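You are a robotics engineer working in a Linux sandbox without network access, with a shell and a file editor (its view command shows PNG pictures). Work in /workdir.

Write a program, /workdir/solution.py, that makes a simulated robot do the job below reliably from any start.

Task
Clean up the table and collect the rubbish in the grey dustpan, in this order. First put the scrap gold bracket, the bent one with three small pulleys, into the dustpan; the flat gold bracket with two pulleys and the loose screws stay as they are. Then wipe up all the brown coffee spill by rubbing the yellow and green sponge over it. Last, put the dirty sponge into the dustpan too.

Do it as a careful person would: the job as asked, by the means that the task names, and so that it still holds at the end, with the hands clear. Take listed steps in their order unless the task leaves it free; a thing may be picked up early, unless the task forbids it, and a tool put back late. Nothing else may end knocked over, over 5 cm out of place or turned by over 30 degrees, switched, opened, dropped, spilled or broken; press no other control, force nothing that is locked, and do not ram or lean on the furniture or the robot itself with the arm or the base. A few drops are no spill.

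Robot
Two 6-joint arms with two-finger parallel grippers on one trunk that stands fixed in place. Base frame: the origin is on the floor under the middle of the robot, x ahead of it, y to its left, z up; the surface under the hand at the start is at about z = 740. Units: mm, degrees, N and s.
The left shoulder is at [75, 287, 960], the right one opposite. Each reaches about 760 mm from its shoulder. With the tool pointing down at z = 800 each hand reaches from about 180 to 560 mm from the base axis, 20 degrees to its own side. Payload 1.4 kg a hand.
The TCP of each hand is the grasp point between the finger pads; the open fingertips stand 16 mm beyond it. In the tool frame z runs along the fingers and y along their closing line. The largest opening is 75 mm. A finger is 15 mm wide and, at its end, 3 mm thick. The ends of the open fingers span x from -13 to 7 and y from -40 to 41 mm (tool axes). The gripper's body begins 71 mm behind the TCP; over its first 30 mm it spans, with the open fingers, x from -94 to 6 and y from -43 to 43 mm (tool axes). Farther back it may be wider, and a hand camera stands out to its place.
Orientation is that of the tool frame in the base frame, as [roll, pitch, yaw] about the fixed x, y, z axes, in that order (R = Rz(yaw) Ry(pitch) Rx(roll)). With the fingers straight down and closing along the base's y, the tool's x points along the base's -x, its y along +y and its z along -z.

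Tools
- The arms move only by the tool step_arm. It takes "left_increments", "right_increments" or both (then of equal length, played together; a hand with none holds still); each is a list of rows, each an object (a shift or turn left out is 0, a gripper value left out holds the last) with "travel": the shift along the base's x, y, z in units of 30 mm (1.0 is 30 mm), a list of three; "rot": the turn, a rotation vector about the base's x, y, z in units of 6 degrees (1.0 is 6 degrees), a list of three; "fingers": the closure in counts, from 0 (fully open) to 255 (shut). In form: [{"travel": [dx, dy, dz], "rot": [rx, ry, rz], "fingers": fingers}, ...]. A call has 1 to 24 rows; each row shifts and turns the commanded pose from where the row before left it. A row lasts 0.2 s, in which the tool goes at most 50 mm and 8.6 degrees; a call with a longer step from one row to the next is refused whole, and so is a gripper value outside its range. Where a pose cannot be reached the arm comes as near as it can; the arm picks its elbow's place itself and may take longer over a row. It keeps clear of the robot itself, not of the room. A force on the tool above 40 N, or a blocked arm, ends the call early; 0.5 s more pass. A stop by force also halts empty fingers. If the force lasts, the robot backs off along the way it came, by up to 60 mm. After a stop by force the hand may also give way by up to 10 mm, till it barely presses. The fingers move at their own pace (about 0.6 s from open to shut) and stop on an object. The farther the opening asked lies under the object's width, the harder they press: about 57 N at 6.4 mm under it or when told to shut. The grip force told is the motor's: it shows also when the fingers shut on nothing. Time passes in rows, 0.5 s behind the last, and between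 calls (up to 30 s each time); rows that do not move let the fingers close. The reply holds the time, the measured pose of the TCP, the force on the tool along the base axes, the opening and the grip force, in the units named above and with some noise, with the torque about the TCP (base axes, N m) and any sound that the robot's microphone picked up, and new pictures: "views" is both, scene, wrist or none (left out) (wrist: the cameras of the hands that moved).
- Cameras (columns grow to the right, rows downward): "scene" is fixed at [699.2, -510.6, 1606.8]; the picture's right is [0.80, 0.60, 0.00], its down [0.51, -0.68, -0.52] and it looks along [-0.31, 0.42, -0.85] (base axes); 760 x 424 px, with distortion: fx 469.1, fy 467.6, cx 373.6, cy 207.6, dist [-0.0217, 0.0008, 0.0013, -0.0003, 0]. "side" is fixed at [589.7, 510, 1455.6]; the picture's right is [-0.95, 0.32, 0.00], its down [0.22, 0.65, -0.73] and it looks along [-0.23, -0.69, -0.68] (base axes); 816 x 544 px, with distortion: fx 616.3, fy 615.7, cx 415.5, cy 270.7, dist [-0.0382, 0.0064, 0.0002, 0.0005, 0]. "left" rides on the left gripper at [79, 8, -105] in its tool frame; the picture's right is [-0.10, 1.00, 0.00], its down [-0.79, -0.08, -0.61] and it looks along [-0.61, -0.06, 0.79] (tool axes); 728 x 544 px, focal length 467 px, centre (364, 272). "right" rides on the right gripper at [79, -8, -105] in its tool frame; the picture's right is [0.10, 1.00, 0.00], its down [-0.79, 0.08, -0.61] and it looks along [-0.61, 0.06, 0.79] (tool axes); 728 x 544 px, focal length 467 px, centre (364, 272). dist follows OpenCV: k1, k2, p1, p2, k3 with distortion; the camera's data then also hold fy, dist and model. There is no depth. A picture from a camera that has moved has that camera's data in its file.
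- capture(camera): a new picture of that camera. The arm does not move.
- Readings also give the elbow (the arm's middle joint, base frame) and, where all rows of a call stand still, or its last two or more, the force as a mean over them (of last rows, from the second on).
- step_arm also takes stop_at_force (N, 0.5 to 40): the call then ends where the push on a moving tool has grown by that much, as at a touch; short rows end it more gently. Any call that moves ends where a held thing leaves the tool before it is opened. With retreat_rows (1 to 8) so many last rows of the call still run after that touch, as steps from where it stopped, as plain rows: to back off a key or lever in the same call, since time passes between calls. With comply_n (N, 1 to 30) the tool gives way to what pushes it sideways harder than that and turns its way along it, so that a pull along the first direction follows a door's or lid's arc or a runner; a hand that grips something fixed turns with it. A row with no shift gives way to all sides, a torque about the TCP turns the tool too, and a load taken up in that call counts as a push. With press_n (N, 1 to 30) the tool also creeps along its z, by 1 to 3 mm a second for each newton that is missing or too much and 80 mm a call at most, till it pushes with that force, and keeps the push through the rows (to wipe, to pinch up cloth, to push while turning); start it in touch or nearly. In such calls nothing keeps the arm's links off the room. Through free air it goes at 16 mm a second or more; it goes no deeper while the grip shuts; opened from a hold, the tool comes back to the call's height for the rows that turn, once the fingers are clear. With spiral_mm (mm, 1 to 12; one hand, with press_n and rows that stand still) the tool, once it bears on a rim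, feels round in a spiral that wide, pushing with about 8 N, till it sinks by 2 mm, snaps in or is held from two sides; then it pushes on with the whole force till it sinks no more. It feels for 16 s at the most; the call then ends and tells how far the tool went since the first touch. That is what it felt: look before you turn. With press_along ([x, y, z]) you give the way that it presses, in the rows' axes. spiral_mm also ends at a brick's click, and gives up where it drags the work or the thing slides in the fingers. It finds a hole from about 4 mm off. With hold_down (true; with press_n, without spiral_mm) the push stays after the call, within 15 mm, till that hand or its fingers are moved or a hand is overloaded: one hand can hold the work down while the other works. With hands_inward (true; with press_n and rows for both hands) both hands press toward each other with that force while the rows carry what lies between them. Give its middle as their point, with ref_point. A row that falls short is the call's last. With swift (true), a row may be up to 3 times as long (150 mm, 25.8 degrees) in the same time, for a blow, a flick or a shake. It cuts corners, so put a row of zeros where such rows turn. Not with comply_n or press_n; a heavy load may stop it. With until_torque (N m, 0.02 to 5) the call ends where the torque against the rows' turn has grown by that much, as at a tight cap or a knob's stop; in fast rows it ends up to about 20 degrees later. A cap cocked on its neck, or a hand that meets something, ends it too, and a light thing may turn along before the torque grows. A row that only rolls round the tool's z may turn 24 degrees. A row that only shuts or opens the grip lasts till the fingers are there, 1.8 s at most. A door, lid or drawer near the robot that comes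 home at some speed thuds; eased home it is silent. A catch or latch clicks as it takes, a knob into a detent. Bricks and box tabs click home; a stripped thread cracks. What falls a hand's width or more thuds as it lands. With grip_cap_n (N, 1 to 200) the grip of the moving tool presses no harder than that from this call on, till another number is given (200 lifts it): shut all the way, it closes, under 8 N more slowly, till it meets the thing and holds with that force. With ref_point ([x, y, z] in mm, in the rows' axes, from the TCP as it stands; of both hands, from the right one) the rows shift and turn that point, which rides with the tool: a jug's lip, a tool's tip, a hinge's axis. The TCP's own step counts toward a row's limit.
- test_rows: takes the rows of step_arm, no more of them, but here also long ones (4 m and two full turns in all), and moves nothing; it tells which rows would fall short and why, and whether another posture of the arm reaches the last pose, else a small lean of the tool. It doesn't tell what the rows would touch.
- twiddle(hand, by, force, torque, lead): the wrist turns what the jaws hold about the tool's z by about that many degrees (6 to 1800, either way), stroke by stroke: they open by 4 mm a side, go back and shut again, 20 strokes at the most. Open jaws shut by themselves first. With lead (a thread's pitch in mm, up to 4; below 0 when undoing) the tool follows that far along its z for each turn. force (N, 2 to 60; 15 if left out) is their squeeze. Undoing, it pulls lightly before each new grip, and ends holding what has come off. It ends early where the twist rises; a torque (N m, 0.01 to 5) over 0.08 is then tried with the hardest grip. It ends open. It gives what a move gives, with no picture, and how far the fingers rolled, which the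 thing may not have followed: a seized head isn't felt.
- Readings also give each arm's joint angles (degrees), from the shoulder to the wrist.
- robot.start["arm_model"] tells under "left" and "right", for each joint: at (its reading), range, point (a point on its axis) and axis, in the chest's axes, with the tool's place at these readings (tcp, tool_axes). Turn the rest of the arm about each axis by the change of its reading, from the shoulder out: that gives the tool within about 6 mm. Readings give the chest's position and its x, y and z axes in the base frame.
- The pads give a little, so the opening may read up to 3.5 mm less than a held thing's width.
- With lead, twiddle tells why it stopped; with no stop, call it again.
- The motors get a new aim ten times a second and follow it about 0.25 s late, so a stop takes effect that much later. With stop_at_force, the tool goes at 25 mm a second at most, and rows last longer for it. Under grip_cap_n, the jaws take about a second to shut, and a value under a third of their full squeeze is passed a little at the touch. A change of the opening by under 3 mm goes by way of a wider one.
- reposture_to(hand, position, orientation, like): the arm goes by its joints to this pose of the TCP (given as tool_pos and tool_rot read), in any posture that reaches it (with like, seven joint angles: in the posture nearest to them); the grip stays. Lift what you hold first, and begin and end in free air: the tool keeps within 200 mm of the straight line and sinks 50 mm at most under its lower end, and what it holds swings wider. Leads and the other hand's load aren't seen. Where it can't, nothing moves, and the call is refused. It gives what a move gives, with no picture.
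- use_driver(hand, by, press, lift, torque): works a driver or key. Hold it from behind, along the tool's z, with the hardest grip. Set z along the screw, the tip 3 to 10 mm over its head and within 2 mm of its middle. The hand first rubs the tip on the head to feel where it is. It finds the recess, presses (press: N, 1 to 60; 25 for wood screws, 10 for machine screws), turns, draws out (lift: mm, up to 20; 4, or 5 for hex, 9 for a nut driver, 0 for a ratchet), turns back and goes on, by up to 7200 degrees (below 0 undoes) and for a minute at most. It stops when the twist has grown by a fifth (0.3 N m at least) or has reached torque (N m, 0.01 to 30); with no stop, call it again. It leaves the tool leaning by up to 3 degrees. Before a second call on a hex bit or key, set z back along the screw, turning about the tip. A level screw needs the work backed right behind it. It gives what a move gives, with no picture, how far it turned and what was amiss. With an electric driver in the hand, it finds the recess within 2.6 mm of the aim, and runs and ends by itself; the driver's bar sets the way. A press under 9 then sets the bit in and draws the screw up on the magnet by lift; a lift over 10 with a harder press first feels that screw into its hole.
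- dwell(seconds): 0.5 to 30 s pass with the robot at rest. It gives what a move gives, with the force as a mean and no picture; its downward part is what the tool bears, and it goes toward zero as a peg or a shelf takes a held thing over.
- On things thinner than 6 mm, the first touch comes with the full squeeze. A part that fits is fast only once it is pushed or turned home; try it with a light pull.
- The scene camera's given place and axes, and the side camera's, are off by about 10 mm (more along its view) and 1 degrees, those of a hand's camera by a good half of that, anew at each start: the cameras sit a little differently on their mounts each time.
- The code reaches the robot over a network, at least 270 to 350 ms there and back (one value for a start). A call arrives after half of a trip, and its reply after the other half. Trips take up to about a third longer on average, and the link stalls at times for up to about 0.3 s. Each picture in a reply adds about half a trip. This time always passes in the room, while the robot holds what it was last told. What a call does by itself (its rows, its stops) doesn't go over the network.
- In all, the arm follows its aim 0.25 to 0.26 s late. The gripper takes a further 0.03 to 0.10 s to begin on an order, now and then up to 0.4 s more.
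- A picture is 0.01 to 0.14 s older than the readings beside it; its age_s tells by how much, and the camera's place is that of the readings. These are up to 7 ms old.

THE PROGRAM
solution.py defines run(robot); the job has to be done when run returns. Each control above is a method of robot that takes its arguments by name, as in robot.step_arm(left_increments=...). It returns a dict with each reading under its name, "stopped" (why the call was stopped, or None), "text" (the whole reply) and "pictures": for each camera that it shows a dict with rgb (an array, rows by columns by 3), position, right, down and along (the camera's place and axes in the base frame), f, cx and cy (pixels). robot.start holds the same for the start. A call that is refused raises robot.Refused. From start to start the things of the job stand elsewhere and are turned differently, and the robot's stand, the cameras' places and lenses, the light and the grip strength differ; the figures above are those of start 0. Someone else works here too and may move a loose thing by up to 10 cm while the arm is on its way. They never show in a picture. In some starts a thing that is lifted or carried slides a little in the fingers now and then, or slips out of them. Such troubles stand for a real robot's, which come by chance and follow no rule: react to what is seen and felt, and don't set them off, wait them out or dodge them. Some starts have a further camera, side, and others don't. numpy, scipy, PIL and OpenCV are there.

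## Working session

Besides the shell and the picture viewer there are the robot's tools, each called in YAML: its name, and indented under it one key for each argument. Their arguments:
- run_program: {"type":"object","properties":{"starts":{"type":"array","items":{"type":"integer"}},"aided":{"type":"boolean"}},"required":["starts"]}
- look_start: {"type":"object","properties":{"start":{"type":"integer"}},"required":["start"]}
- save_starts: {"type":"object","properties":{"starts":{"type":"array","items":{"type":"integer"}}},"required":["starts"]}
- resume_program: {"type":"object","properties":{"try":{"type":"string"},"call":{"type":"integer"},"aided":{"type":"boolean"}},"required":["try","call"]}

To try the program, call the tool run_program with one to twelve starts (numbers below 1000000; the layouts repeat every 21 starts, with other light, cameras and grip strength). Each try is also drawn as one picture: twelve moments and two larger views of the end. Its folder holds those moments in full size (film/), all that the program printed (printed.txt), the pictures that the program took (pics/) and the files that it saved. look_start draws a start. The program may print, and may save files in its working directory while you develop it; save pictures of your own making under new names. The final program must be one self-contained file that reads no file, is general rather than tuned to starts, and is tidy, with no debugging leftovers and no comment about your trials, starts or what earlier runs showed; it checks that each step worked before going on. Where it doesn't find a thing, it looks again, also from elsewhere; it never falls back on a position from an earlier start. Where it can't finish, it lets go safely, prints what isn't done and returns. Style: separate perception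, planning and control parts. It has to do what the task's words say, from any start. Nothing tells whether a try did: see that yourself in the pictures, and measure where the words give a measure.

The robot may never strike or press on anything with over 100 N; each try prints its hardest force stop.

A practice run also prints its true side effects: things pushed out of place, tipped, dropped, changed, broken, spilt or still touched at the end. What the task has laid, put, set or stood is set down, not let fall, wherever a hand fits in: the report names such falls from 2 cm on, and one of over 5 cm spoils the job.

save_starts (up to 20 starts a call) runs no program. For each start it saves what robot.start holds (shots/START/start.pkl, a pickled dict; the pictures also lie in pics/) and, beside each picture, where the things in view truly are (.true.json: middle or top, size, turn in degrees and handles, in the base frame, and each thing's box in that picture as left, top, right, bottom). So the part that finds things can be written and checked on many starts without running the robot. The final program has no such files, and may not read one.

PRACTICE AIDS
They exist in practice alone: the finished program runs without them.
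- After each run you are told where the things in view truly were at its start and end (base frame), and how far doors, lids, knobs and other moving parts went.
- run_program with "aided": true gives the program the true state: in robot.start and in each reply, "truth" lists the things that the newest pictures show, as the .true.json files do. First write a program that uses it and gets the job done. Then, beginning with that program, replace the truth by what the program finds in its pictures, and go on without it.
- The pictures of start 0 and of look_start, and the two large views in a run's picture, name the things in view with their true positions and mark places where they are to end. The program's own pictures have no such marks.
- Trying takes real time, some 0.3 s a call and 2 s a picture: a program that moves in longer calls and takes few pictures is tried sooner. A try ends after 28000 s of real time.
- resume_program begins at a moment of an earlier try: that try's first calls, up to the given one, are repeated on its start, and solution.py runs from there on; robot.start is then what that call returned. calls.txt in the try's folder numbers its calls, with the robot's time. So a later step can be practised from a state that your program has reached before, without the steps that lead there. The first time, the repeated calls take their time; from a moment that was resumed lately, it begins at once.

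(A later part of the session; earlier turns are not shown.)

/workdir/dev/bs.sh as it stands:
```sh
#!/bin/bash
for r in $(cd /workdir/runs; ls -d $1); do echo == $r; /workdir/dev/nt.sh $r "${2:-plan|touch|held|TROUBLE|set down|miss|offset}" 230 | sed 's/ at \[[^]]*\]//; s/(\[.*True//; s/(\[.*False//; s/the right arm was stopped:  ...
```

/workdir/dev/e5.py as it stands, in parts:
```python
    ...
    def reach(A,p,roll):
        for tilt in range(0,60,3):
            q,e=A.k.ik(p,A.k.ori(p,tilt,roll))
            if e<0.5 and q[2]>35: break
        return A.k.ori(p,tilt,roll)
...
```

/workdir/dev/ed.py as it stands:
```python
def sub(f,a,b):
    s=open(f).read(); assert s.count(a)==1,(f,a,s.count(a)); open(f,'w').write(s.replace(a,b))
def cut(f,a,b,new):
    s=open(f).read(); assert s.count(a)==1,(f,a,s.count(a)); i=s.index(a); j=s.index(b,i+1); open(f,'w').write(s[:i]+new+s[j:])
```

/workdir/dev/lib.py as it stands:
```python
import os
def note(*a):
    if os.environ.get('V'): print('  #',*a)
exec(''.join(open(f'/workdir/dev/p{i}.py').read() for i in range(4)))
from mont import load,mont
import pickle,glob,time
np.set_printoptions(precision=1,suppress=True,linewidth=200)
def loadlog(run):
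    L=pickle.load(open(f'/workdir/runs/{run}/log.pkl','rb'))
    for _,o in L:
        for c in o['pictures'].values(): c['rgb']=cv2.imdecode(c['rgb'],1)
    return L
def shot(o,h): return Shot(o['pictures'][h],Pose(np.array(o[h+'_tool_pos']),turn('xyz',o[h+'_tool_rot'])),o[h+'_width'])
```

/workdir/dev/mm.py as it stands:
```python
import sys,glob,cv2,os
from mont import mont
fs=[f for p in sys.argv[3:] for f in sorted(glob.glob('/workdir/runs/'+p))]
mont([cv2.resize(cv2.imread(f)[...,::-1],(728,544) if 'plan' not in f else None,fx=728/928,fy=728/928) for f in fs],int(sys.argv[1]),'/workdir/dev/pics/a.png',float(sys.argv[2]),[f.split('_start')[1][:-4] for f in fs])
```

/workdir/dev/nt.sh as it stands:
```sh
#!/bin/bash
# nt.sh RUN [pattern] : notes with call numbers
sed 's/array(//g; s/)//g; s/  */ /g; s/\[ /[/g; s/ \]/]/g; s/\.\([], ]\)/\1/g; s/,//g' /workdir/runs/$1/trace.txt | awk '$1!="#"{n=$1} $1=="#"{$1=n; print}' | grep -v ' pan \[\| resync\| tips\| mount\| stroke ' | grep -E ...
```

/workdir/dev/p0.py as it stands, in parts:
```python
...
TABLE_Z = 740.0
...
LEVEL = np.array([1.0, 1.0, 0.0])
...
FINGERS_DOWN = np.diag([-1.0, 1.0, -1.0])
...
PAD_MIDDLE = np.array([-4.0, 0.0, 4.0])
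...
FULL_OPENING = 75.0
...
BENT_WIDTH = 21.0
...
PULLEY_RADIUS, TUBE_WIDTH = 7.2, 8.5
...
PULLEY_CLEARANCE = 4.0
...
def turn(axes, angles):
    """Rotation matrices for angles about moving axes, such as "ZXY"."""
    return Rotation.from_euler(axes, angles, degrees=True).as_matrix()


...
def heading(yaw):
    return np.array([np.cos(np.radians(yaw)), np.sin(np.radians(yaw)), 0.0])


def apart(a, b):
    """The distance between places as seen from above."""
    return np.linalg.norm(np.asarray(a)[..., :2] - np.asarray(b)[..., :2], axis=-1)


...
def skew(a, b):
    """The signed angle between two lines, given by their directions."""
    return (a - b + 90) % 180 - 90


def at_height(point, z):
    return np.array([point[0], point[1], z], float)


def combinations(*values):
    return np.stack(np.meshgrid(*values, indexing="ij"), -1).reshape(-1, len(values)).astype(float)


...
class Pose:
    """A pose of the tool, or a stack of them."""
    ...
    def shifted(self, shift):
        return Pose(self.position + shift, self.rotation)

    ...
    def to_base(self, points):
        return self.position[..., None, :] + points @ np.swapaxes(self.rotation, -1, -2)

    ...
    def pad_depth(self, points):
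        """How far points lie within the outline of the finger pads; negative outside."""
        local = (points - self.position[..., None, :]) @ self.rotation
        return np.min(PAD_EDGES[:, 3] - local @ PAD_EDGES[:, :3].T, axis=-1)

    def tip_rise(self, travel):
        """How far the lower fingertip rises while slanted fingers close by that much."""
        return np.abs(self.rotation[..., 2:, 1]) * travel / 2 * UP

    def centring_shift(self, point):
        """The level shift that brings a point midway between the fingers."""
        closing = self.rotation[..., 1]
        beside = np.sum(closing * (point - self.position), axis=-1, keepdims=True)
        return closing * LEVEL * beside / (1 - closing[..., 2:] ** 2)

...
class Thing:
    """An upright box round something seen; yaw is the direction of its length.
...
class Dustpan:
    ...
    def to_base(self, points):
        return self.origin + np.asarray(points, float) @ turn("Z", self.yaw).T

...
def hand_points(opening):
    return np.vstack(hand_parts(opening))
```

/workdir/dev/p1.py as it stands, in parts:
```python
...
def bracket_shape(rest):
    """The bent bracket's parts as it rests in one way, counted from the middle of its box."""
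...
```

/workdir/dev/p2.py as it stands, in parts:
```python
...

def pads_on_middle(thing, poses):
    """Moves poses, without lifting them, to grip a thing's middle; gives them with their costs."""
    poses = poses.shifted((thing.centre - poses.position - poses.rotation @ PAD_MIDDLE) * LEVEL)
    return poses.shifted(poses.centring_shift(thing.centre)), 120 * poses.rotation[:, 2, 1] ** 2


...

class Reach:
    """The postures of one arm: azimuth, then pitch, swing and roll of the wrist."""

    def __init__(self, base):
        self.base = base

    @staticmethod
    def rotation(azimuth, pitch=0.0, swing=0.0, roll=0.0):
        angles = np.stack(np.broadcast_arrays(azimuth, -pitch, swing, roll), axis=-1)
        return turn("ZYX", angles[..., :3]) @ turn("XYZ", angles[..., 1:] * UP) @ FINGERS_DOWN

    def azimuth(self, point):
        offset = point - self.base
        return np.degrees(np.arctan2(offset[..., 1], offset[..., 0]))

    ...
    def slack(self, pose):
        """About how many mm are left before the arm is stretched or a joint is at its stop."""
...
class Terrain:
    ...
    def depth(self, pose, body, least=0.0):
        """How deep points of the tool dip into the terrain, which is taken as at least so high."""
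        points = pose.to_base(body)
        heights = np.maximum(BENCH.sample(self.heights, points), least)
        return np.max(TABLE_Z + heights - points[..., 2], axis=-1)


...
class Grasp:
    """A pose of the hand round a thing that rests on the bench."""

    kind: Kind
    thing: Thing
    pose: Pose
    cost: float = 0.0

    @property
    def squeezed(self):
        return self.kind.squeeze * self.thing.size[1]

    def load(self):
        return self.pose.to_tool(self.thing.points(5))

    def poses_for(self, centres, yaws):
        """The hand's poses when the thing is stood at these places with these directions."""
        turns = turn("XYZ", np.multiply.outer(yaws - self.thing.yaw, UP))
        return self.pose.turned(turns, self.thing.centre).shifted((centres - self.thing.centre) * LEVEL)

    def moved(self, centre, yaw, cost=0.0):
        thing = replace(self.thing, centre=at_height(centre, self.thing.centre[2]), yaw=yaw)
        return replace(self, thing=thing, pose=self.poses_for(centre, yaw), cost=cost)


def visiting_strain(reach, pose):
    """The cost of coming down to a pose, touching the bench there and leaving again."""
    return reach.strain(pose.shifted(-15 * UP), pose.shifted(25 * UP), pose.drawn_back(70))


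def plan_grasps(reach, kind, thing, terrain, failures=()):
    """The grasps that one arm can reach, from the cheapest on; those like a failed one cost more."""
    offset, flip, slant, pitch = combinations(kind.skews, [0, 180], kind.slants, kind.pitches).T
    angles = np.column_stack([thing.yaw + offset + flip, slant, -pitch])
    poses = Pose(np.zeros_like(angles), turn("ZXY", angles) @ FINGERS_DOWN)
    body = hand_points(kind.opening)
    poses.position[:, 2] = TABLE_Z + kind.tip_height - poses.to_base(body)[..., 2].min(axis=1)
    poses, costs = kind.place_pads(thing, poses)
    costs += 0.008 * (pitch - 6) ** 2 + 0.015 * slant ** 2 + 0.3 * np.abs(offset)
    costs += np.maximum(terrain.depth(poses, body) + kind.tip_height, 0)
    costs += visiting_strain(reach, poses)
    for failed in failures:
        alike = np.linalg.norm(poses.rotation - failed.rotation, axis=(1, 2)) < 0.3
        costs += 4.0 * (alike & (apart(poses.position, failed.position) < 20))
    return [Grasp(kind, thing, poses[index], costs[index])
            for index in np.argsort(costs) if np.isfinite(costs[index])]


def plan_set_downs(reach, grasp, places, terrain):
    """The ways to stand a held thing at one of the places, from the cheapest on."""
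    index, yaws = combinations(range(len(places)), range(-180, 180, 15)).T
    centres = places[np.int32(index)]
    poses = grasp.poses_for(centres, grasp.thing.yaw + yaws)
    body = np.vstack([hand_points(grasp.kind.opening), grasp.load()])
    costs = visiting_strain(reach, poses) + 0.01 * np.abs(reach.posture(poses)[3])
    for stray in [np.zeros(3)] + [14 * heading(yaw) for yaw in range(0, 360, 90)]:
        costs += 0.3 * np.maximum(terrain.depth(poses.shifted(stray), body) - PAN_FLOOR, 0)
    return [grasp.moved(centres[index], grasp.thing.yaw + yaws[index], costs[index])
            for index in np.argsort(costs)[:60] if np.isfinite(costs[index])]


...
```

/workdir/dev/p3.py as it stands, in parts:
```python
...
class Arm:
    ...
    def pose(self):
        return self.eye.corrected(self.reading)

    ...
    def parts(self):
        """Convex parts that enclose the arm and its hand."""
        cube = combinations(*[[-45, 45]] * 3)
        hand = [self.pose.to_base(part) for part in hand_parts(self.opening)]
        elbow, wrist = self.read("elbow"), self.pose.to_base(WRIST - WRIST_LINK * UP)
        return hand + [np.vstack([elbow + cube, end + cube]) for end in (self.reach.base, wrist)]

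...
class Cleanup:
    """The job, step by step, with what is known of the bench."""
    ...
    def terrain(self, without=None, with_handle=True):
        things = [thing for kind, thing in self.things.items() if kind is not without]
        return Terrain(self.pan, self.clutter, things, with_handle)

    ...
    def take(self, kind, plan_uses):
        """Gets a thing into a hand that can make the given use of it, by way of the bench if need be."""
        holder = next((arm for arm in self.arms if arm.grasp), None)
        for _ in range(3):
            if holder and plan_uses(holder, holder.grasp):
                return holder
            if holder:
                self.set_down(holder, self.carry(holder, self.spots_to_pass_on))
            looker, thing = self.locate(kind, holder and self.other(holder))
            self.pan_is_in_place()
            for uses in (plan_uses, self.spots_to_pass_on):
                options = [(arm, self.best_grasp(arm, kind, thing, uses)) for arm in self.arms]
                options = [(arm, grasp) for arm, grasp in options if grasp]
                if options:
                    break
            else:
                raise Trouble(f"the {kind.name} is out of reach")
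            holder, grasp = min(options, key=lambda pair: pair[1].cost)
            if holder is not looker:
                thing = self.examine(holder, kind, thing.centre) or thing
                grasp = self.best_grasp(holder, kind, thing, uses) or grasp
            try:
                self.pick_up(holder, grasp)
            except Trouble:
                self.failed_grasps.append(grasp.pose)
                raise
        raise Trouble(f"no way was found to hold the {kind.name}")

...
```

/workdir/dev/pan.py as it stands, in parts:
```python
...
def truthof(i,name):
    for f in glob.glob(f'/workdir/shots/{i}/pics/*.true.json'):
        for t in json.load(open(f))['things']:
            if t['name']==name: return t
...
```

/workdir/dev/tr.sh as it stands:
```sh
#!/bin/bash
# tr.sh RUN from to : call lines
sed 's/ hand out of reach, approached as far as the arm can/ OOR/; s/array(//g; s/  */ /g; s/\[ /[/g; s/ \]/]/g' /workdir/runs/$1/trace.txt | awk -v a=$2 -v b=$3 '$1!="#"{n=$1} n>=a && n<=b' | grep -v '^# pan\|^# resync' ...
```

```bash
cd /workdir/dev && python mm.py 3 0.7 '017_start18/d001*' '017_start18/d008*' '017_start18/d009*' '017_start18/d014*' '017_start18/d015*' '012_start18/d004*'; ./tr.sh 017_start18 55 72 220; ./tr.sh 017_start18 96 107 220
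```

```text
55 r t 92.5 n 8 p [650.5 -183.6 825.9] e [-0.8 1.1 -8.5] [-0.1 0.9 -0.2] f [9.7 1.6 -2.3] w 40.1 0.1 sl 57 
56 r t 93.8 n 2 p [659.3 -182. 823.4] e [-0.5 -0.2 6.5] [-0.1 -0.3 -0.5] f [-9.4 -0.2 1.5] w 40.1 0.0 sl 50 
57 r t 94.8 n 1 p [659.3 -182. 823.5] e [-0.5 -0.2 6.6] [-0.1 -0.3 -0.5] f [-6.6 -0.6 1.] w 40.1 0.0 sl 50 
# check bracket servo ([694.3, -158.6, 753.5]), -41, [67., 32., 27.]), True) err [0.3 -2.6 0.5] yaw -15
# offset [6.5 -2.3 0.] -1.26
58 r t 96.6 n 3 p [664. -179.7 806.7] e [-1.1 -1.8 4.8] [-0.2 0. -0.2] f [-7.5 -0.9 1.7] w 40.1 0.0 sl 45 
59 r t 98.1 n 3 p [677.3 -175.9 796.9] e [1.7 -2.6 7.3] [-0.1 -0.9 -0.1] f [-12.7 -1.5 2.4] w 40.1 0.1 sl 35 
60 r t 99.3 n 2 p [682. -171.6 787.3] e [1.9 -1.1 6.6] [-0. -0.9 0.3] f [-9.7 -0.8 1.8] w 40.1 0.0 sl 31 
61 r t 100.3 n 1 p [686.6 -171.2 781.5] e [1.8 -1.5 6.8] [-0. -0.8 0.2] f [-14.1 -1.4 2.9] w 40.1 0.1 sl 26 
62 r t 101.6 n 2 p [692.4 -169.2 776.6] e [2.3 -1. 7.9] [-0. -0.9 0.3] f [1.2 -0.7 1.3] w 40.1 0.1 sl 21 
63 r t 102.8 n 2 p [698.5 -167.9 771.5] e [2.8 -1.2 8.8] [0. -1. 0.3] f [-9.6 -1.2 1.9] w 40.1 0.0 sl 15 
64 r t 103.9 n 1 p [700.5 -167.5 770.8] e [3.3 -1.2 14.1] [0. -1.1 0.3] f [-9.1 -1.2 3.5] w 40.1 0.2 sl 14 
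65 r t 105.1 n 1 p [702.2 -167.3 770.6] e [4.2 -1.2 19.9] [0.1 -1.3 0.3] f [-12.6 -1.5 5.6] w 40.1 0.1 sl 13 
66 r t 106.1 n 1 p [702.4 -167.5 771.6] e [4.4 -1.4 12.8] [0.1 -1.3 0.3] f [-5.1 -1.2 1.3] w 40.1 0.0 sl 13 
# touch 0.68 2.67
67 r t 107.2 n 1 p [702.3 -167.5 771.3] e [4.3 -1.4 12.5] [0.1 -1.3 0.3] f [-7.1 -1.4 2.3] w 40.1 0.2 sl 13 
# check bracket servo ([689.6, -156.7, 752.1]), -40, [67., 32., 27.]), True) err [-4.4 -0.7 -0.9] yaw -14
# offset [-6.3 2.2 -0.6] 1.05
# miss [2. -0.2 0.]
68 r t 111.0 n 4 p [709.4 -165.2 772.2] e [11.4 0.9 24.8] [0.9 -3.3 0.1] f [-4.1 -0.6 0.6] w 0.0 32.5 sl 13 stopped in row 4 (right hand): the held thing left the tool; the commanded pose is now the measured one stopped 
70 r t 113.6 n 4 p [709.4 -165.4 772.5] e [0. -0.2 0.3] [0. 0. 0.] f [-2.1 -0.4 0.1] w 0.0 32.5 sl 12 
71 r t 115.5 n 4 p [709.5 -165.6 772.6] e [0.1 -0.4 0.4] [0. 0. 0.] f [-1.1 -0.1 0.5] w 40.2 0.0 sl 12 
72 r t 117.8 n 7 p [650.9 -182.3 827.1] e [-1. 0.1 -8.5] [-0.2 1.1 -0.3] f [9.1 1.6 -2.3] w 40.2 0.1 sl 67 
# TROUBLE the fingers missed the bracket
# check bracket rough ([705.9, -142.9, 753.5]), -15, [52. , 27.6, 27.]), True) err [1.9 4.1 0.5] yaw -3
96 r t 160.4 n 2 p [691.9 -169.7 787.] e [1.8 -1.7 6.1] [0.1 -0.8 -0.] f [-5. -1.3 1.4] w 39.9 0.1 sl 42 
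97 r t 161.7 n 2 p [698. -167.1 780.6] e [2.5 -1.9 5.7] [0.1 -0.8 0.1] f [-9.6 -1.8 2.] w 39.9 0.0 sl 36 
98 r t 162.9 n 2 p [704.3 -163.8 774.8] e [2.2 -1.3 5.9] [0. -0.9 0.3] f [-9.8 -2. 3.] w 39.9 0.1 sl 29 
99 r t 164.2 n 2 p [711. -161.4 771.4] e [2.7 -0.9 8.5] [0.1 -1.1 0.3] f [-8.8 -2. 1.9] w 39.9 0.1 sl 22 
100 r t 165.3 n 1 p [714.3 -160.9 770.6] e [3.8 -1.1 13.7] [0.2 -1.3 0.3] f [-12.7 -1.4 4.2] w 39.9 0.0 sl 20 
101 r t 166.3 n 1 p [716.5 -160.5 770.6] e [4.9 -1.1 19.7] [0.2 -1.5 0.3] f [-11. -2.1 5.5] w 39.9 0.1 sl 18 
102 r t 167.6 n 1 p [717.1 -160.8 771.7] e [5.5 -1.4 12.6] [0.2 -1.7 0.2] f [4. -0.1 -0.5] w 39.9 0.1 sl 19 
# touch 0.94 3.05
103 r t 168.6 n 1 p [717. -160.6 771.3] e [5.4 -1.2 12.2] [0.2 -1.7 0.2] f [-3.2 -1.4 2.6] w 39.9 0.1 sl 19 
# check bracket servo ([698.8, -149.6, 750.9]), -25, [64.7, 31.2, 27.]), True) err [-5.2 -2.6 -2.1] yaw -13
# offset [-8.3 3.3 -1.7] 1.26
# miss [-0.4 2.8 0.]
104 r t 172.5 n 4 p [714.7 -158.4 758.6] e [3.1 1. 10.9] [0.6 -0.9 0.1] f [-8.1 -1.6 3.2] w 0.0 42.3 sl 18 
105 r t 174.3 n 4 p [719.2 -145.8 770.9] e [7.6 13.6 23.2] [1.8 -2.9 1.6] f [-2.2 1.3 4.1] w 39.6 0.1 sl 18 
106 r t 177.2 n 10 p [644.3 -180.8 825.9] e [-0.6 0.9 -8.] [-0.2 1. -0.1] f [7.9 1.1 -2.1] w 40.2 0.1 sl 85 
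# TROUBLE the fingers missed the bracket
# check bracket rough ([719.9, -119.3, 753.5]), -13, [53.2, 26.6, 27.]), True) err [0.9 4.7 0.5] yaw -2
```

View /workdir/dev/pics/a.png

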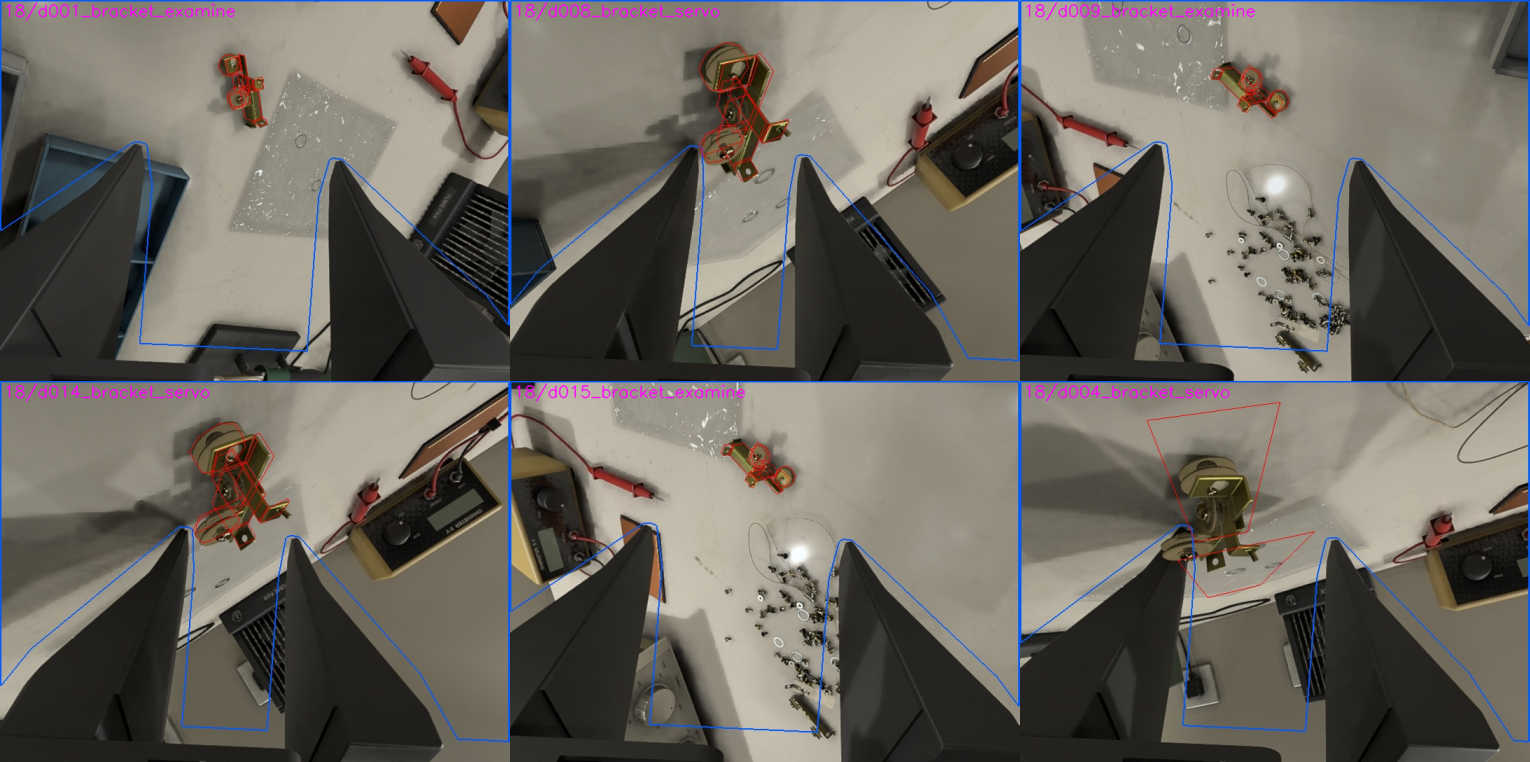

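```bash
cd /workdir/dev && for p in '011*' '012*' '013*' '015*'; do ./bs.sh "$p" 'plan right bracket|bracket held|TROUBLE' ; done | sed 's/posture \[[^]]*\]//g; s/thought \[[^]]*\]//g; s/plan right//g' | cut -c1-420
```

```text
== 011_start0
27  cost 24.48  zxy [76.9 -24 -42] open 57.23 slack 27.02|57 held 0.34 w 24.4 in hand [7.7 1.9 6.6] |57  cost 9.63  zxy [61.8 -24.5 -42.4] open 57.23 slack 91.95|61 held 0.34 w 24.5 in hand [8.1 -0.7 4] |142 TROUBLE  row 4 (right hand: the held thing left the tool|210 TROUBLE  row 2 (right hand: the held thing left the tool|277 TROUBLE the sponge is no longer where it was seen|303 TROUBLE the left arm was stopped: st
== 011_start18
27  cost 25.49  zxy [-35.6 24 -42] open 54.2 slack 22.79|45 held 0.30 w 3.7 in hand [18.8 -2.4 1.8] |45  cost 6.64  zxy [55.4 26.5 -44.4] open 54.2 slack 49.8|49 held 0.33 w 3.9 in hand [18.7 0 3.7] |101 TROUBLE  row 2 (right hand: the force on the tool passed its limit at 40 N (the readings are from after the stop|117 TROUBLE the sponge is no longer where it was seen|133 TROUBLE the sponge is no longer where it was 
== 011_start7
27  cost 11.06  zxy [-48.9 8 -18] open 52.2 slack 33.73|42 TROUBLE  row 1 (right hand: the held thing left the tool|52  cost 15.85  zxy [7 0 -12] open 75.0 slack 48.94|57 TROUBLE the is no longer where it was seen|63  cost 12.66  zxy [-17.1 0 -18] open 48.52 slack 67.72|80 held 0.42 w 22.0 in hand [-3.7 -5 3.8] |80  cost 4.77  zxy [-47 -0 -18.7] open 48.52 slack 121.19|84 held 0.42 w 22.0 in hand [-3.9 -6.1 4] |161 T
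== 012_start0
27  cost 29.71  zxy [0.8 0 -42] open 74.81 slack 19.37|46 held 0.28 w 52.9 in hand [7.6 0.1 2.5] |46  cost 1.82  zxy [-28.8 1 -43.6] open 74.81 slack 81.09|48 held 0.27 w 52.4 in hand [8.3 0.1 4.4] |
== 012_start18
27  cost 41.66  zxy [-23.7 16 -42] open 56.59 slack 11.59|45 held 0.25 w 8.4 in hand [14.9 -7.1 -3.5] |45  cost 9.38  zxy [81.7 16.8 -43.3] open 56.59 slack 71.21|47 held 0.32 w 8.4 in hand [14.7 -4 -2.7] |
== 012_start3
27  cost 13.42  zxy [26.7 0 -30] open 50.79 slack 34.0|44 held 0.29 w 26.7 in hand [-1.5 -2 8] |44  cost 5.24  zxy [56.8 0.3 -30.3] open 50.79 slack 104.16|46 held 0.27 w 26.7 in hand [-6.5 -2.5 5.8] |
== 012_start8
27  cost 39.39  zxy [-23.4 16 -42] open 61.42 slack 18.98|44 held 0.32 w 28.9 in hand [5.4 -5 6.5] |44  cost 10.32  zxy [81.7 16.7 -43.2] open 61.42 slack 67.34|46 held 0.44 w 28.5 in hand [2.9 -0.1 1.6] |
== 012_start9
27  cost 11.71  zxy [66.3 -8 -24] open 53.24 slack 33.43|43 held 0.26 w 26.1 in hand [-4.9 -0.1 11.9] |43  cost 4.78  zxy [66.1 -8.4 -24.4] open 53.24 slack 141.51|45 held 0.23 w 26.1 in hand [-7.7 -0.7 11.3] |45 TROUBLE the dustpan has moved|48  cost 5.4  zxy [81.1 -8.4 -24.4] open 53.24 slack 91.61|50 held 0.23 w 26.1 in hand [-6.9 -0.8 10.2] |
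== 013_start1

== 013_start12

== 013_start13

== 013_start14

== 013_start19

== 013_start2

== 013_start20

== 013_start4

== 013_start5

== 013_start6

== 015_start43
27  cost 25.2  zxy [-25 8 -42] open 59.25 slack 25.98|45 held 0.29 w 26.1|45  cost 8.39  zxy [-55 8 -43.1] open 59.25 slack 125.94|47 held 0.32 w 26.1|
== 015_start44
27  cost 13.08  zxy [32.5 0 -30] open 50.81 slack 38.81|44 held 0.29 w 26.9|44  cost 7.13  zxy [47.8 0.1 -30.7] open 50.81 slack 124.02|46 held 0.27 w 26.9|
== 015_start46
27  cost 28.19  zxy [-5.7 0 -42] open 75.0 slack 31.11|46 TROUBLE the fingers missed the bracket|49  cost 31.19  zxy [4.5 8 -36] open 75.0 slack 22.76|66 held 0.32 w 35.7|66  cost 5.96  zxy [-10.3 8 -37.4] open 75.0 slack 179.47|68 held 0.35 w 35.5|
== 015_start47
27  cost 20.97  zxy [116.4 -16 12] open 55.12 slack 27.85|45 held 0.29 w 26.9|45  cost 6.2  zxy [-78.4 -16.8 12.6] open 55.12 slack 105.58|49 held 0.32 w 26.9|
```

```bash
cd /workdir/dev && mkdir -p bak/v017 && cp p?.py bak/v017/ && cat ed.py && grep -n "kind\.\|BRACKET\b" p2.py p3.py dbg.py | cut -c1-170
```

```text
def sub(f,a,b):
    s=open(f).read(); assert s.count(a)==1,(f,a,s.count(a)); open(f,'w').write(s.replace(a,b))
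def cut(f,a,b,new):
    s=open(f).read(); assert s.count(a)==1,(f,a,s.count(a)); i=s.index(a); j=s.index(b,i+1); open(f,'w').write(s[:i]+new+s[j:])
p2.py:14:    rise = poses.tip_rise(BRACKET.opening - TUBE_WIDTH)
p2.py:44:BRACKET = Kind("bracket", find_brackets, BENT_WIDTH, pads_on_tube, skews=(0, -12, 12),
p2.py:137:        return self.kind.squeeze * self.thing.size[1]
p2.py:159:    offset, flip, slant, pitch = combinations(kind.skews, [0, 180], kind.slants, kind.pitches).T
p2.py:162:    body = hand_points(kind.opening)
p2.py:163:    poses.position[:, 2] = TABLE_Z + kind.tip_height - poses.to_base(body)[..., 2].min(axis=1)
p2.py:164:    poses, costs = kind.place_pads(thing, poses)
p2.py:166:    costs += np.maximum(terrain.depth(poses, body) + kind.tip_height, 0)
p2.py:180:    body = np.vstack([hand_points(grasp.kind.opening), grasp.load()])
p2.py:189:    return pan.to_base(combinations([38, 28, 46], kind.pan_places, [0]))
p3.py:46:        check(self.grasp.kind.name, None, f"held {share:.2f} w {self.opening}", view, self)  #D
p3.py:169:        opening, self.grasp = self.grasp.kind.opening, None
p3.py:252:        return [thing for thing in kind.find(view) if thing.size[1] > kind.least_width - lenience]
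p3.py:324:        check(kind.name, thing, "examine", view)  #D
p3.py:330:            check(kind.name, rough, "rough")  #D
p3.py:335:        raise Trouble(f"the {kind.name} was not found")
p3.py:340:        seen = nearest(grasp.kind.find(view, last), last.centre)
p3.py:341:        check(grasp.kind.name, seen, "servo", view)  #D
p3.py:344:            raise Trouble(f"the {grasp.kind.name} is no longer where it was seen")
p3.py:355:        self.send(arm, grasp.pose.drawn_back(hover + 22), kind.opening)
p3.py:356:        lead = -kind.tip_height * UP
p3.py:363:                raise Trouble(f"the fingers met something on their way down to the {kind.name}")
p3.py:368:            if abs(miss @ heading(grasp.thing.yaw)) < kind.tolerance + attempt / 2:
p3.py:372:        raise Trouble(f"the fingers could not be set beside the {kind.name}")
p3.py:377:        if kind.tip_height:
p3.py:378:            arm.rise(kind.tip_height)
p3.py:381:            arm.set_fingers(grasp.squeezed, shift=-arm.pose.tip_rise(kind.opening))
p3.py:386:            raise Trouble(f"the fingers missed the {kind.name}")
p3.py:393:            name = arm.grasp.kind.name
p3.py:415:            raise Trouble(f"the {spot.kind.name} met something on its way down")
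p3.py:461:                raise Trouble(f"the {kind.name} is out of reach")
p3.py:471:        raise Trouble(f"no way was found to hold the {kind.name}")
p3.py:488:            raise Trouble(f"the {kind.name} is not seen in the dustpan")
p3.py:570:                 ("put the bent bracket into the dustpan", lambda: self.put_in_pan(BRACKET)),
dbg.py:38:    note('plan', arm.side, g.kind.name, 'cost', g.cost, 'at', g.pose.position, 'posture', arm.reach.posture(g.pose), 'zxy', Rotation.from_matrix(g.pose.rotation
dbg.py:40:    for P, col in ((g.pose.to_base(hand_points(g.kind.opening)), None), (g.thing.points(5), (0, 160, 0))):
```

```bash
cd /workdir/dev && cat mk.sh; wc -l mock*.py; sed -n 1,220p mock.py
```

```text
#!/bin/bash
cd /workdir/dev; printf '%s\n' "$@" | OMP_NUM_THREADS=1 xargs -P2 -I{} sh -c 'python mock.py {} 2>&1 | uniq | cut -c1-150 | sed "s/Done: the bracket.*/DONE/" | tr "\n" "|" > /tmp/mk_{}.txt; echo >> /tmp/mk_{}.txt'; for a in "$@"; do cat /tmp/mk_$a.txt; done
rm -rf /tmp/mock*
86 mock.py
"""python mock.py START[:event,event] ... ; events: slipB slipS slipW slipP moveB moveS movePan noside nosponge film"""
import sys,os,time,traceback,numpy as np,cv2
from mont import load
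from pan import truthof
src=open('/workdir/solution.py').read(); import tempfile; os.chdir(tempfile.mkdtemp(prefix='mock'))
import types; S=types.ModuleType('S'); sys.modules['S']=S; exec(compile(src,'/workdir/solution.py','exec'),S.__dict__)
from S import *
np.set_printoptions(precision=0,suppress=True)
class Mock:
    class Refused(Exception): pass
    def __init__(s,i,ev):
        st=s.st=load(i); s.ev=set(ev); s.n=0; s.hits=0; s.rng=np.random.default_rng(i)
        tp,tb,ts=(truthof(i,n) for n in('dustpan','three pulley bracket','sponge'))
        s.pan=Dustpan(at_height(tp['centre'],740),tp['yaw']); c=st['pictures']['scene']; v=View(c,c['position'],picture_axes(c))
        c=st['pictures'].get('side',c); v=View(c,c['position'],picture_axes(c)); sp=find_spills(v)[0]; off=(sp.centre-[462,18,740]+25)%50-25
        g=Grid(sp.centre[:2]-80,sp.centre[:2]+80,2.0).points().reshape(-1,3); s.dirt=np.array([p for p in g if cv2.pointPolygonTest(np.float32(sp.outline[:,:2]),(float(p[0]),float(p[1])),False)>0])-off
        s.T={'B':Thing(np.array(tb['centre'],float),tb['yaw']-16,(52,24,27),True,bracket_shape((0,0))),'S':Thing(np.array(ts['centre'],float),find_sponges(v)[0].yaw,SPONGE_SIZE)}
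        s.flat=Thing(sp.centre-off+[168,92,5],90,(60,13,10))
        if 'nosponge' in ev: s.T['S'].centre[1]=1500
        s.cmd={h:Pose(np.array(st[h+'_tool_pos']),turn('xyz',st[h+'_tool_rot'])) for h in('left','right')}; s.pose=dict(s.cmd); s.w={h:75. for h in s.cmd}; s.ask=dict(s.w); s.held={}
        s.mount={h:(s.cmd[h].to_tool(np.array(st['pictures'][h]['position'])),s.cmd[h].rotation.T@picture_axes(st['pictures'][h])) for h in s.cmd}
        s.reach={h:Reach(at_height(st['arm_model'][h]['point'][0],st['arm_model'][h]['point'][1][2])+st['chest position']) for h in s.cmd}
        s.start=dict(st,**s.reply([n for n in st['pictures'] if not(n=='side' and 'noside' in ev)]))
    def render(s,n):
        c=dict(s.st['pictures'][n])
        if n in s.cmd:
            p=s.pose[n]; A=p.rotation@s.mount[n][1]; c.update(position=p.position+p.rotation@s.mount[n][0],right=A[:,0],down=A[:,1],along=A[:,2])
        v=View.__new__(View); v.origin,v.axes=np.array(c['position']),picture_axes(c); v.focal=np.array([c['f'],c.get('fy',c['f'])]); v.middle=np.array([c['cx'],c['cy']])-.5; v.radial=np.array(c.get('dist',(0,0)))[:2]
        im=np.full(c['rgb'].shape,180,np.uint8); v.visible=np.zeros(im.shape[:2],np.uint8)
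        def draw(P,col):
            if ((P-v.origin)@v.axes[:,2]).max()>20: im[v.silhouette(P)>0]=col
        for p,u in zip(s.dirt,v.project(s.dirt).clip(-99,2000)): cv2.circle(im,(int(u[0]),int(u[1])),int(np.clip(2/max(v.pixel_size(p),.1),1,20)),(90,45,12),-1)
        for P,col in zip(s.pan.parts(),((110,116,124),(110,116,124),(45,46,49))): draw(P,col)
        draw(s.flat.points(),(150,135,70))
        for k,t in s.T.items():
            P=t.points(); [draw(q,(170,155,60) if k=='S' else (150,135,70)) for q in t.parts() or [P]]
            if k=='S': draw(P[1::2],(35,80,50))
        if n in s.cmd:
            for sd in(-1,1): draw(s.pose[n].to_base(finger_points(s.w[n],sd)),(30,30,30))
        c['rgb']=im; return c
    def reply(s,views=(),stopped=None,text=''):
        o={'t':0,'left_ft_force':[0,0,0],'right_ft_force':[0,0,0],'stopped':stopped,'text':text,'pictures':{n:s.render(n) for n in views}}
        for h,p in s.pose.items():
            o.update({h+'_tool_pos':p.position.tolist(),h+'_tool_rot':Rotation.from_matrix(p.rotation).as_euler('xyz',degrees=True).tolist(),h+'_width':s.w[h],h+'_grip_force':10. if h in s.held or s.ask[h]==0 else 0.,h+'_elbow':s.st[h+'_elbow'],h+'_joint angles':[0]*7})
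        return o
    def capture(s,camera): s.n+=1; return {'pictures':{camera:s.render(camera)}}
    def reposture_to(s,hand,position,orientation,like): s.cmd[hand]=Pose(np.array(position),turn('xyz',orientation)); return s.reply()
    def once(s,e):
        if e in s.ev: s.ev.remove(e); return True
    def drop(s,h):
        k=s.held.pop(h)[0]; t=s.T[k]; s.fall=getattr(s,'fall',{}); s.fall[k]=int(t.centre[2]-740-t.size[2]/2); t.centre[2]=740+t.size[2]/2; s.w[h]=s.ask[h]
        if k=='B' and s.fall[k]>20: t.shape=bracket_shape(BRACKET_RESTS[s.rng.integers(4)])
    def step_arm(s,views=None,grip_cap_n=None,**k):
        (key,rows),=k.items(); h=key.split('_')[0]; s.n+=1; assert 1<=len(rows)<=24; assert s.n<2500
        for r in rows:
            d,w=np.array(r.get('travel',[0,0,0]))*30,np.array(r.get('rot',[0,0,0]))*6.
            assert np.linalg.norm(d)<=50 and np.linalg.norm(w)<=8.6
            c=Pose(s.cmd[h].position+d,turn_by(w)@s.cmd[h].rotation)
            if s.reach[h].slack(c)<-10: print('  oor',h,c.position,s.reach[h].posture(c)); return s.reply(text='out of reach')
            s.cmd[h]=c; p=c.shifted(UP*np.clip(s.pose[h].position[2]-c.position[2],-6,6)); body=hand_points(s.w[h])
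            if h in s.held: body=np.vstack([body,s.held[h][2]])
            P=p.to_base(body); p=s.pose[h]=p.shifted(UP*max(0,740-P[:,2].min())); P=p.to_base(hand_points(s.w[h]))
            if (s.pan.heights(P)-4>P[:,2]-740).any(): s.hits+=1
            if 'fingers' in r:
                assert isinstance(r['fingers'],int); a=s.ask[h]=75*(1-r['fingers']/255)
                if h in s.held and a>s.w[h]+8: s.drop(h)
                if h not in s.held:
                    for n,t in s.T.items():
                        if np.linalg.norm(t.centre-p.position)<42 and a<38 and a<s.w[h]-8: s.held[h]=(n,p.to_tool(t.centre),p.to_tool(t.points()),heading(t.yaw)@p.rotation)
                    s.w[h]=max(a,24) if h in s.held else a
            for n,t in s.T.items():
                if h not in s.held and np.linalg.norm(t.centre-p.position)<75 and s.once('move'+n): t.centre[:2]+=[-60,-20] if n=='B' else [20,80]; t.yaw+=20
            if h in s.held:
                n,cen,_,ax=s.held[h]; t=s.T[n]; t.centre=p.position+p.rotation@cen; ax=p.rotation@ax; t.yaw=np.degrees(np.arctan2(ax[1],ax[0]))
                low=t.centre[2]<759
                if n=='S' and low and np.linalg.norm(d[:2])>3: s.dirt=s.dirt[(t.inside(s.dirt)<(40 if 'film' in s.ev else 4))]; s.rubbed=1
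                if not low and getattr(s,'rubbed',0) and t.centre[2]>790: s.once('film')
                if n=='B' and t.centre[2]>800 and s.once('movePan'): s.pan.origin[:2]+=[10,-80]
                if (t.centre[2]>790 and s.once('slip'+n)) or (n=='S' and low and len(s.dirt)<300 and s.once('slipW')) or (n=='S' and s.pan.holds(t.centre) and s.once('slipP')) or (n=='B' and s.pan.holds(t.centre) and s.once('slipQ')):
                    s.drop(h); s.cmd[h]=p; return s.reply(stopped='the held thing left the tool')
        return s.reply([h] if views else ())
for a in sys.argv[1:]:
    i,_,ev=a.partition(':'); m=Mock(int(i),ev.split(',')); t0=time.time(); print('==',a)
    try: run(m)
    except Exception: traceback.print_exc(limit=-3)
    print('  calls',m.n,'dirt',len(m.dirt),{k:m.pan.to_own(t.centre)[:2] for k,t in m.T.items()}.__repr__().replace('array',''),'fall',getattr(m,'fall',0),'panhits',m.hits,'unused',m.ev-{''},'%.0fs'%(time.time()-t0))
```

```bash
cd /workdir/dev && python - <<'E'
from ed import *
cut('p2.py','def pads_on_middle','class Reach:','''def pads_on_middle(thing, poses, _opening):
    """Moves poses, without lifting them, to grip a thing's middle; gives them with their costs."""
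    poses = poses.shifted((thing.centre - poses.position - poses.rotation @ PAD_MIDDLE) * LEVEL)
    return poses.shifted(poses.centring_shift(thing.centre)), 120 * poses.rotation[:, 2, 1] ** 2


def pads_on_tube(bracket, poses, opening):
    """Moves poses to grip as much of the bracket's tube as they can clear of its pulleys."""
    tube, _, *others = bracket.parts()
    end, outward = tube[4:].mean(axis=0), heading(bracket.yaw)
    rise = poses.tip_rise(opening - TUBE_WIDTH)
    poses = poses.shifted((end - poses.position) * LEVEL - rise)
    for _ in range(5):
        fouling = poses.pad_depth(np.vstack(others)).max(axis=1) + PULLEY_CLEARANCE
        poses = poses.shifted(np.outer(fouling, outward))
        poses = poses.shifted(poses.centring_shift(end))
    unit = combinations(np.linspace(0, 1, 20), [0, 1], np.linspace(0, 1, 10))
    walls = tube[0] + unit @ (tube[[4, 2, 1]] - tube[0])
    held = np.mean(poses.pad_depth(walls - PULLEY_CLEARANCE * outward) > 0, axis=1)
    return poses.shifted(rise), 3 / (held + 0.02)


@dataclass(frozen=True)
class Grip:
    """A family of ways to set the fingers round a thing."""

    place_pads: Callable
    skews: range      # angles between the thing's length and the finger pads
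    slants: range     # slopes of the closing line
    pitches: range    # leans of the fingers about the closing line
    opening: float    # of the fingers before they close
    tolerance: float  # of their place along the pads
    cost: float = 0.0


@dataclass(frozen=True)
class Kind:
    """How one kind of thing is recognised, gripped and laid in the dustpan."""

    name: str
    find: Callable
    least_width: float  # of its outline
    tip_height: float   # of the fingertips over the table while they grip
    squeeze: float      # the opening asked while it is held, as a share of its width
    pan_places: tuple   # offsets from the dustpan's middle line
    grips: tuple


BRACKET = Kind(
    "bracket", find_brackets, BENT_WIDTH, tip_height=0.0, squeeze=0.0, pan_places=(-62, 62),
    grips=(Grip(pads_on_tube, range(-12, 13, 12), range(-35, 36, 7), range(-12, 43, 6),
                opening=40.0, tolerance=3.5),
           Grip(pads_on_middle, range(-36, 37, 12), range(-16, 17, 8), range(-12, 43, 6),
                opening=56.0, tolerance=6.0, cost=12.0),
           Grip(pads_on_middle, range(-90, 90, 10), range(-16, 17, 8), range(0, 49, 12),
                opening=FULL_OPENING, tolerance=6.0, cost=45.0)))
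SPONGE = Kind(
    "sponge", find_sponges, 0.0, tip_height=7.0, squeeze=0.56, pan_places=(-40, -20, 0, 20, 40),
    grips=(Grip(pads_on_middle, range(1), range(-16, 17, 8), range(-6, 31, 6),
                opening=FULL_OPENING, tolerance=10.0),))


''')
sub('p2.py','''    kind: Kind
    thing: Thing
''','''    kind: Kind
    grip: Grip
    thing: Thing
''')
cut('p2.py','def plan_grasps','def plan_set_downs','''def plan_grasps(reach, kind, thing, terrain, failures=()):
    """The grasps that an arm can reach, from the cheapest on; those like a failed one cost more."""
    grasps = []
    for grip in kind.grips:
        offset, flip, slant, pitch = combinations(grip.skews, [0, 180], grip.slants, grip.pitches).T
        angles = np.column_stack([thing.yaw + offset + flip, slant, -pitch])
        poses = Pose(np.zeros_like(angles), turn("ZXY", angles) @ FINGERS_DOWN)
        body = hand_points(grip.opening)
        poses.position[:, 2] = TABLE_Z + kind.tip_height - poses.to_base(body)[..., 2].min(axis=1)
        poses, costs = grip.place_pads(thing, poses, grip.opening)
        costs += grip.cost + 0.008 * (pitch - 6) ** 2 + 0.015 * slant ** 2 + 0.25 * np.abs(offset)
        costs += np.maximum(terrain.depth(poses, body) + kind.tip_height, 0)
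        costs += visiting_strain(reach, poses)
        for failed in failures:
            alike = np.linalg.norm(poses.rotation - failed.pose.rotation, axis=(1, 2)) < 0.3
            costs += (failed.grip == grip) * (3.0 + 4.0 * alike)
        grasps += [Grasp(kind, grip, thing, poses[index], costs[index])
                   for index in np.flatnonzero(np.isfinite(costs))]
    return sorted(grasps, key=lambda grasp: grasp.cost)


''')
sub('p2.py','hand_points(grasp.kind.opening)','hand_points(grasp.grip.opening)')
sub('p3.py','self.grasp.kind.opening','self.grasp.grip.opening')
sub('p3.py','hover + 22), kind.opening','hover + 22), grasp.grip.opening')
sub('p3.py','''            if abs(miss @ heading(grasp.thing.yaw)) < kind.tolerance + attempt / 2:
''','''            along = miss - arm.pose.centring_shift(arm.pose.position + miss)
            if np.linalg.norm(along) < grasp.grip.tolerance + attempt / 2:
''')
sub('p3.py','tip_rise(kind.opening)','tip_rise(grasp.grip.opening)')
sub('p3.py','self.failed_grasps.append(grasp.pose)','self.failed_grasps.append(grasp)')
sub('dbg.py','g.kind.opening','g.grip.opening')
sub('dbg.py',"'cost', g.cost,","'open', g.grip.opening, 'cost', g.cost,")
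E
cat > t5.py <<'E'
from lib import *
from pan import truthof
class R: pass
for i in range(21):
    r=R(); r.start=load(i); J=Cleanup(r); t0=time.time()
    tp=truthof(i,'dustpan'); tb=truthof(i,'three pulley bracket')
    J.pan=Dustpan(at_height(tp['centre'],740),tp['yaw'])
    L,a=J.arms
    b=Thing(at_height(tb['centre'],753.5),tb['yaw']-16,(56,28,27),shape=bracket_shape((0,0)))
    out=[]; t0=time.time(); G=plan_grasps(a.reach,BRACKET,b,J.terrain()); t0=time.time()-t0
    for gr in BRACKET.grips:
        gs=[g for g in G if g.grip==gr]
        if not gs: out.append(None); continue
        g=gs[0]; e=Rotation.from_matrix(g.pose.rotation @ FINGERS_DOWN).as_euler('ZXY', degrees=True)
        out.append('%s%5.1f sl %3.0f p %3.0f sk %3.0f slack %3.0f'%(' *'[g is G[0]],g.cost,e[1],-e[2],skew(e[0],b.yaw),a.reach.slack(g.pose))+(' held %.2f'%(3/pads_on_tube(b,g.pose[None],40)[1][0]-.02) if gr.opening==40 else '')+' |')
    az=a.reach.azimuth(b.centre)
    print('%2d'%i,'%.0f'%apart(b.centre,a.reach.base),'%4.0f'%((b.yaw-az+180)%360-180),*out,'%.1fs'%t0)
E
python t5.py
```

```text
 0 641 -105 * 28.7 sl  35 p   0 sk   0 slack  36 held 0.28 |   43.9 sl -16 p  42 sk -24 slack  21 |   77.7 sl  -8 p  48 sk -30 slack  18 | 0.2s
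 1 624  100 * 21.7 sl -21 p  -6 sk  12 slack  23 held 0.32 |   36.5 sl   8 p  42 sk  36 slack  23 |   70.4 sl   8 p  48 sk  30 slack  26 | 0.1s
 2 579  168   16.9 sl   0 p  24 sk   0 slack  39 held 0.19 | * 16.6 sl   0 p  30 sk   0 slack  36 |   52.2 sl   0 p  36 sk   0 slack  59 | 0.1s
 3 579  179   16.9 sl   0 p  24 sk   0 slack  39 held 0.19 | * 16.6 sl   0 p  30 sk   0 slack  38 |   52.2 sl   0 p  36 sk   0 slack  62 | 0.1s
 4 625   67 * 24.6 sl -28 p  18 sk   0 slack  28 held 0.25 |   33.3 sl  -8 p  42 sk -24 slack  23 |   66.8 sl   0 p  48 sk -30 slack  28 | 0.1s
 5 585   80 * 16.5 sl -21 p   6 sk  -0 slack  33 held 0.28 |   28.5 sl  -8 p  36 sk -24 slack  32 |   61.4 sl  -8 p  36 sk -20 slack  26 | 0.1s
 6 562   32   17.4 sl -14 p  24 sk   0 slack  36 held 0.23 | * 16.6 sl   0 p  30 sk   0 slack  41 |   50.9 sl  -8 p  24 sk   0 slack  38 | 0.1s
 7 537   97 * 10.0 sl  -7 p  -0 sk   0 slack  35 held 0.32 |   15.9 sl  -8 p   0 sk   0 slack  29 |   48.9 sl  -8 p   0 sk   0 slack  29 | 0.1s
 8 645  -77 * 39.8 sl  35 p  24 sk  12 slack  28 held 0.17 |   44.9 sl  16 p  42 sk  36 slack  26 |   72.9 sl   8 p  48 sk  40 slack  26 | 0.1s
 9 554 -145   16.9 sl   0 p  24 sk   0 slack  39 held 0.19 | * 15.9 sl   0 p  24 sk   0 slack  25 |   48.9 sl   0 p  24 sk   0 slack  25 | 0.1s
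10 589  129 * 18.9 sl  14 p  18 sk   0 slack  34 held 0.18 |   22.5 sl   8 p  36 sk   0 slack  34 |   55.5 sl   8 p  36 sk   0 slack  34 | 0.1s
11 522  164   14.4 sl   7 p  12 sk   0 slack  53 held 0.20 | * 13.2 sl   0 p  18 sk   0 slack  42 |   47.6 sl   0 p  24 sk   0 slack  67 | 0.1s
12 595 -119 * 19.1 sl  21 p  -0 sk  12 slack  34 held 0.31 |   25.5 sl  -8 p  36 sk -12 slack  31 |   58.3 sl  -8 p  36 sk -10 slack  28 | 0.1s
13 567   62 * 15.2 sl -14 p  18 sk  -0 slack  30 held 0.25 |   19.9 sl  -8 p  30 sk   0 slack  32 |   54.1 sl  -8 p  24 sk -10 slack  27 | 0.1s
14 565 -108 * 17.7 sl  14 p   6 sk  12 slack  23 held 0.29 |   22.9 sl  -8 p  30 sk -12 slack  35 |   56.1 sl  -8 p  24 sk -10 slack  22 | 0.1s
15 532 -156   14.8 sl   0 p  18 sk   0 slack  50 held 0.20 | * 13.2 sl   0 p  18 sk   0 slack  31 |   47.6 sl   0 p  24 sk   0 slack  54 | 0.1s
16 575    5   22.1 sl -14 p  30 sk  12 slack  31 held 0.24 | * 17.6 sl   0 p  30 sk   0 slack  41 |   54.1 sl   0 p  24 sk   0 slack  16 | 0.1s
17 573  -17   25.3 sl   7 p  30 sk  12 slack  19 held 0.21 | * 17.6 sl   0 p  30 sk   0 slack  39 |   52.4 sl   8 p  24 sk   0 slack  25 | 0.1s
18 649  -64   46.1 sl  35 p  30 sk  12 slack  25 held 0.14 | * 42.6 sl   8 p  42 sk  36 slack  13 |   70.5 sl   8 p  48 sk  30 slack  26 | 0.1s
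19 555   48 * 15.1 sl  -7 p  24 sk  -0 slack  30 held 0.24 |   16.8 sl   0 p  30 sk   0 slack  30 |   50.9 sl  -8 p  24 sk  -0 slack  41 | 0.1s
20 612    1   45.4 sl -28 p  36 sk  12 slack  24 held 0.23 | * 28.4 sl   0 p  42 sk -24 slack  40 |   59.4 sl   0 p  36 sk -20 slack  22 | 0.1s
```

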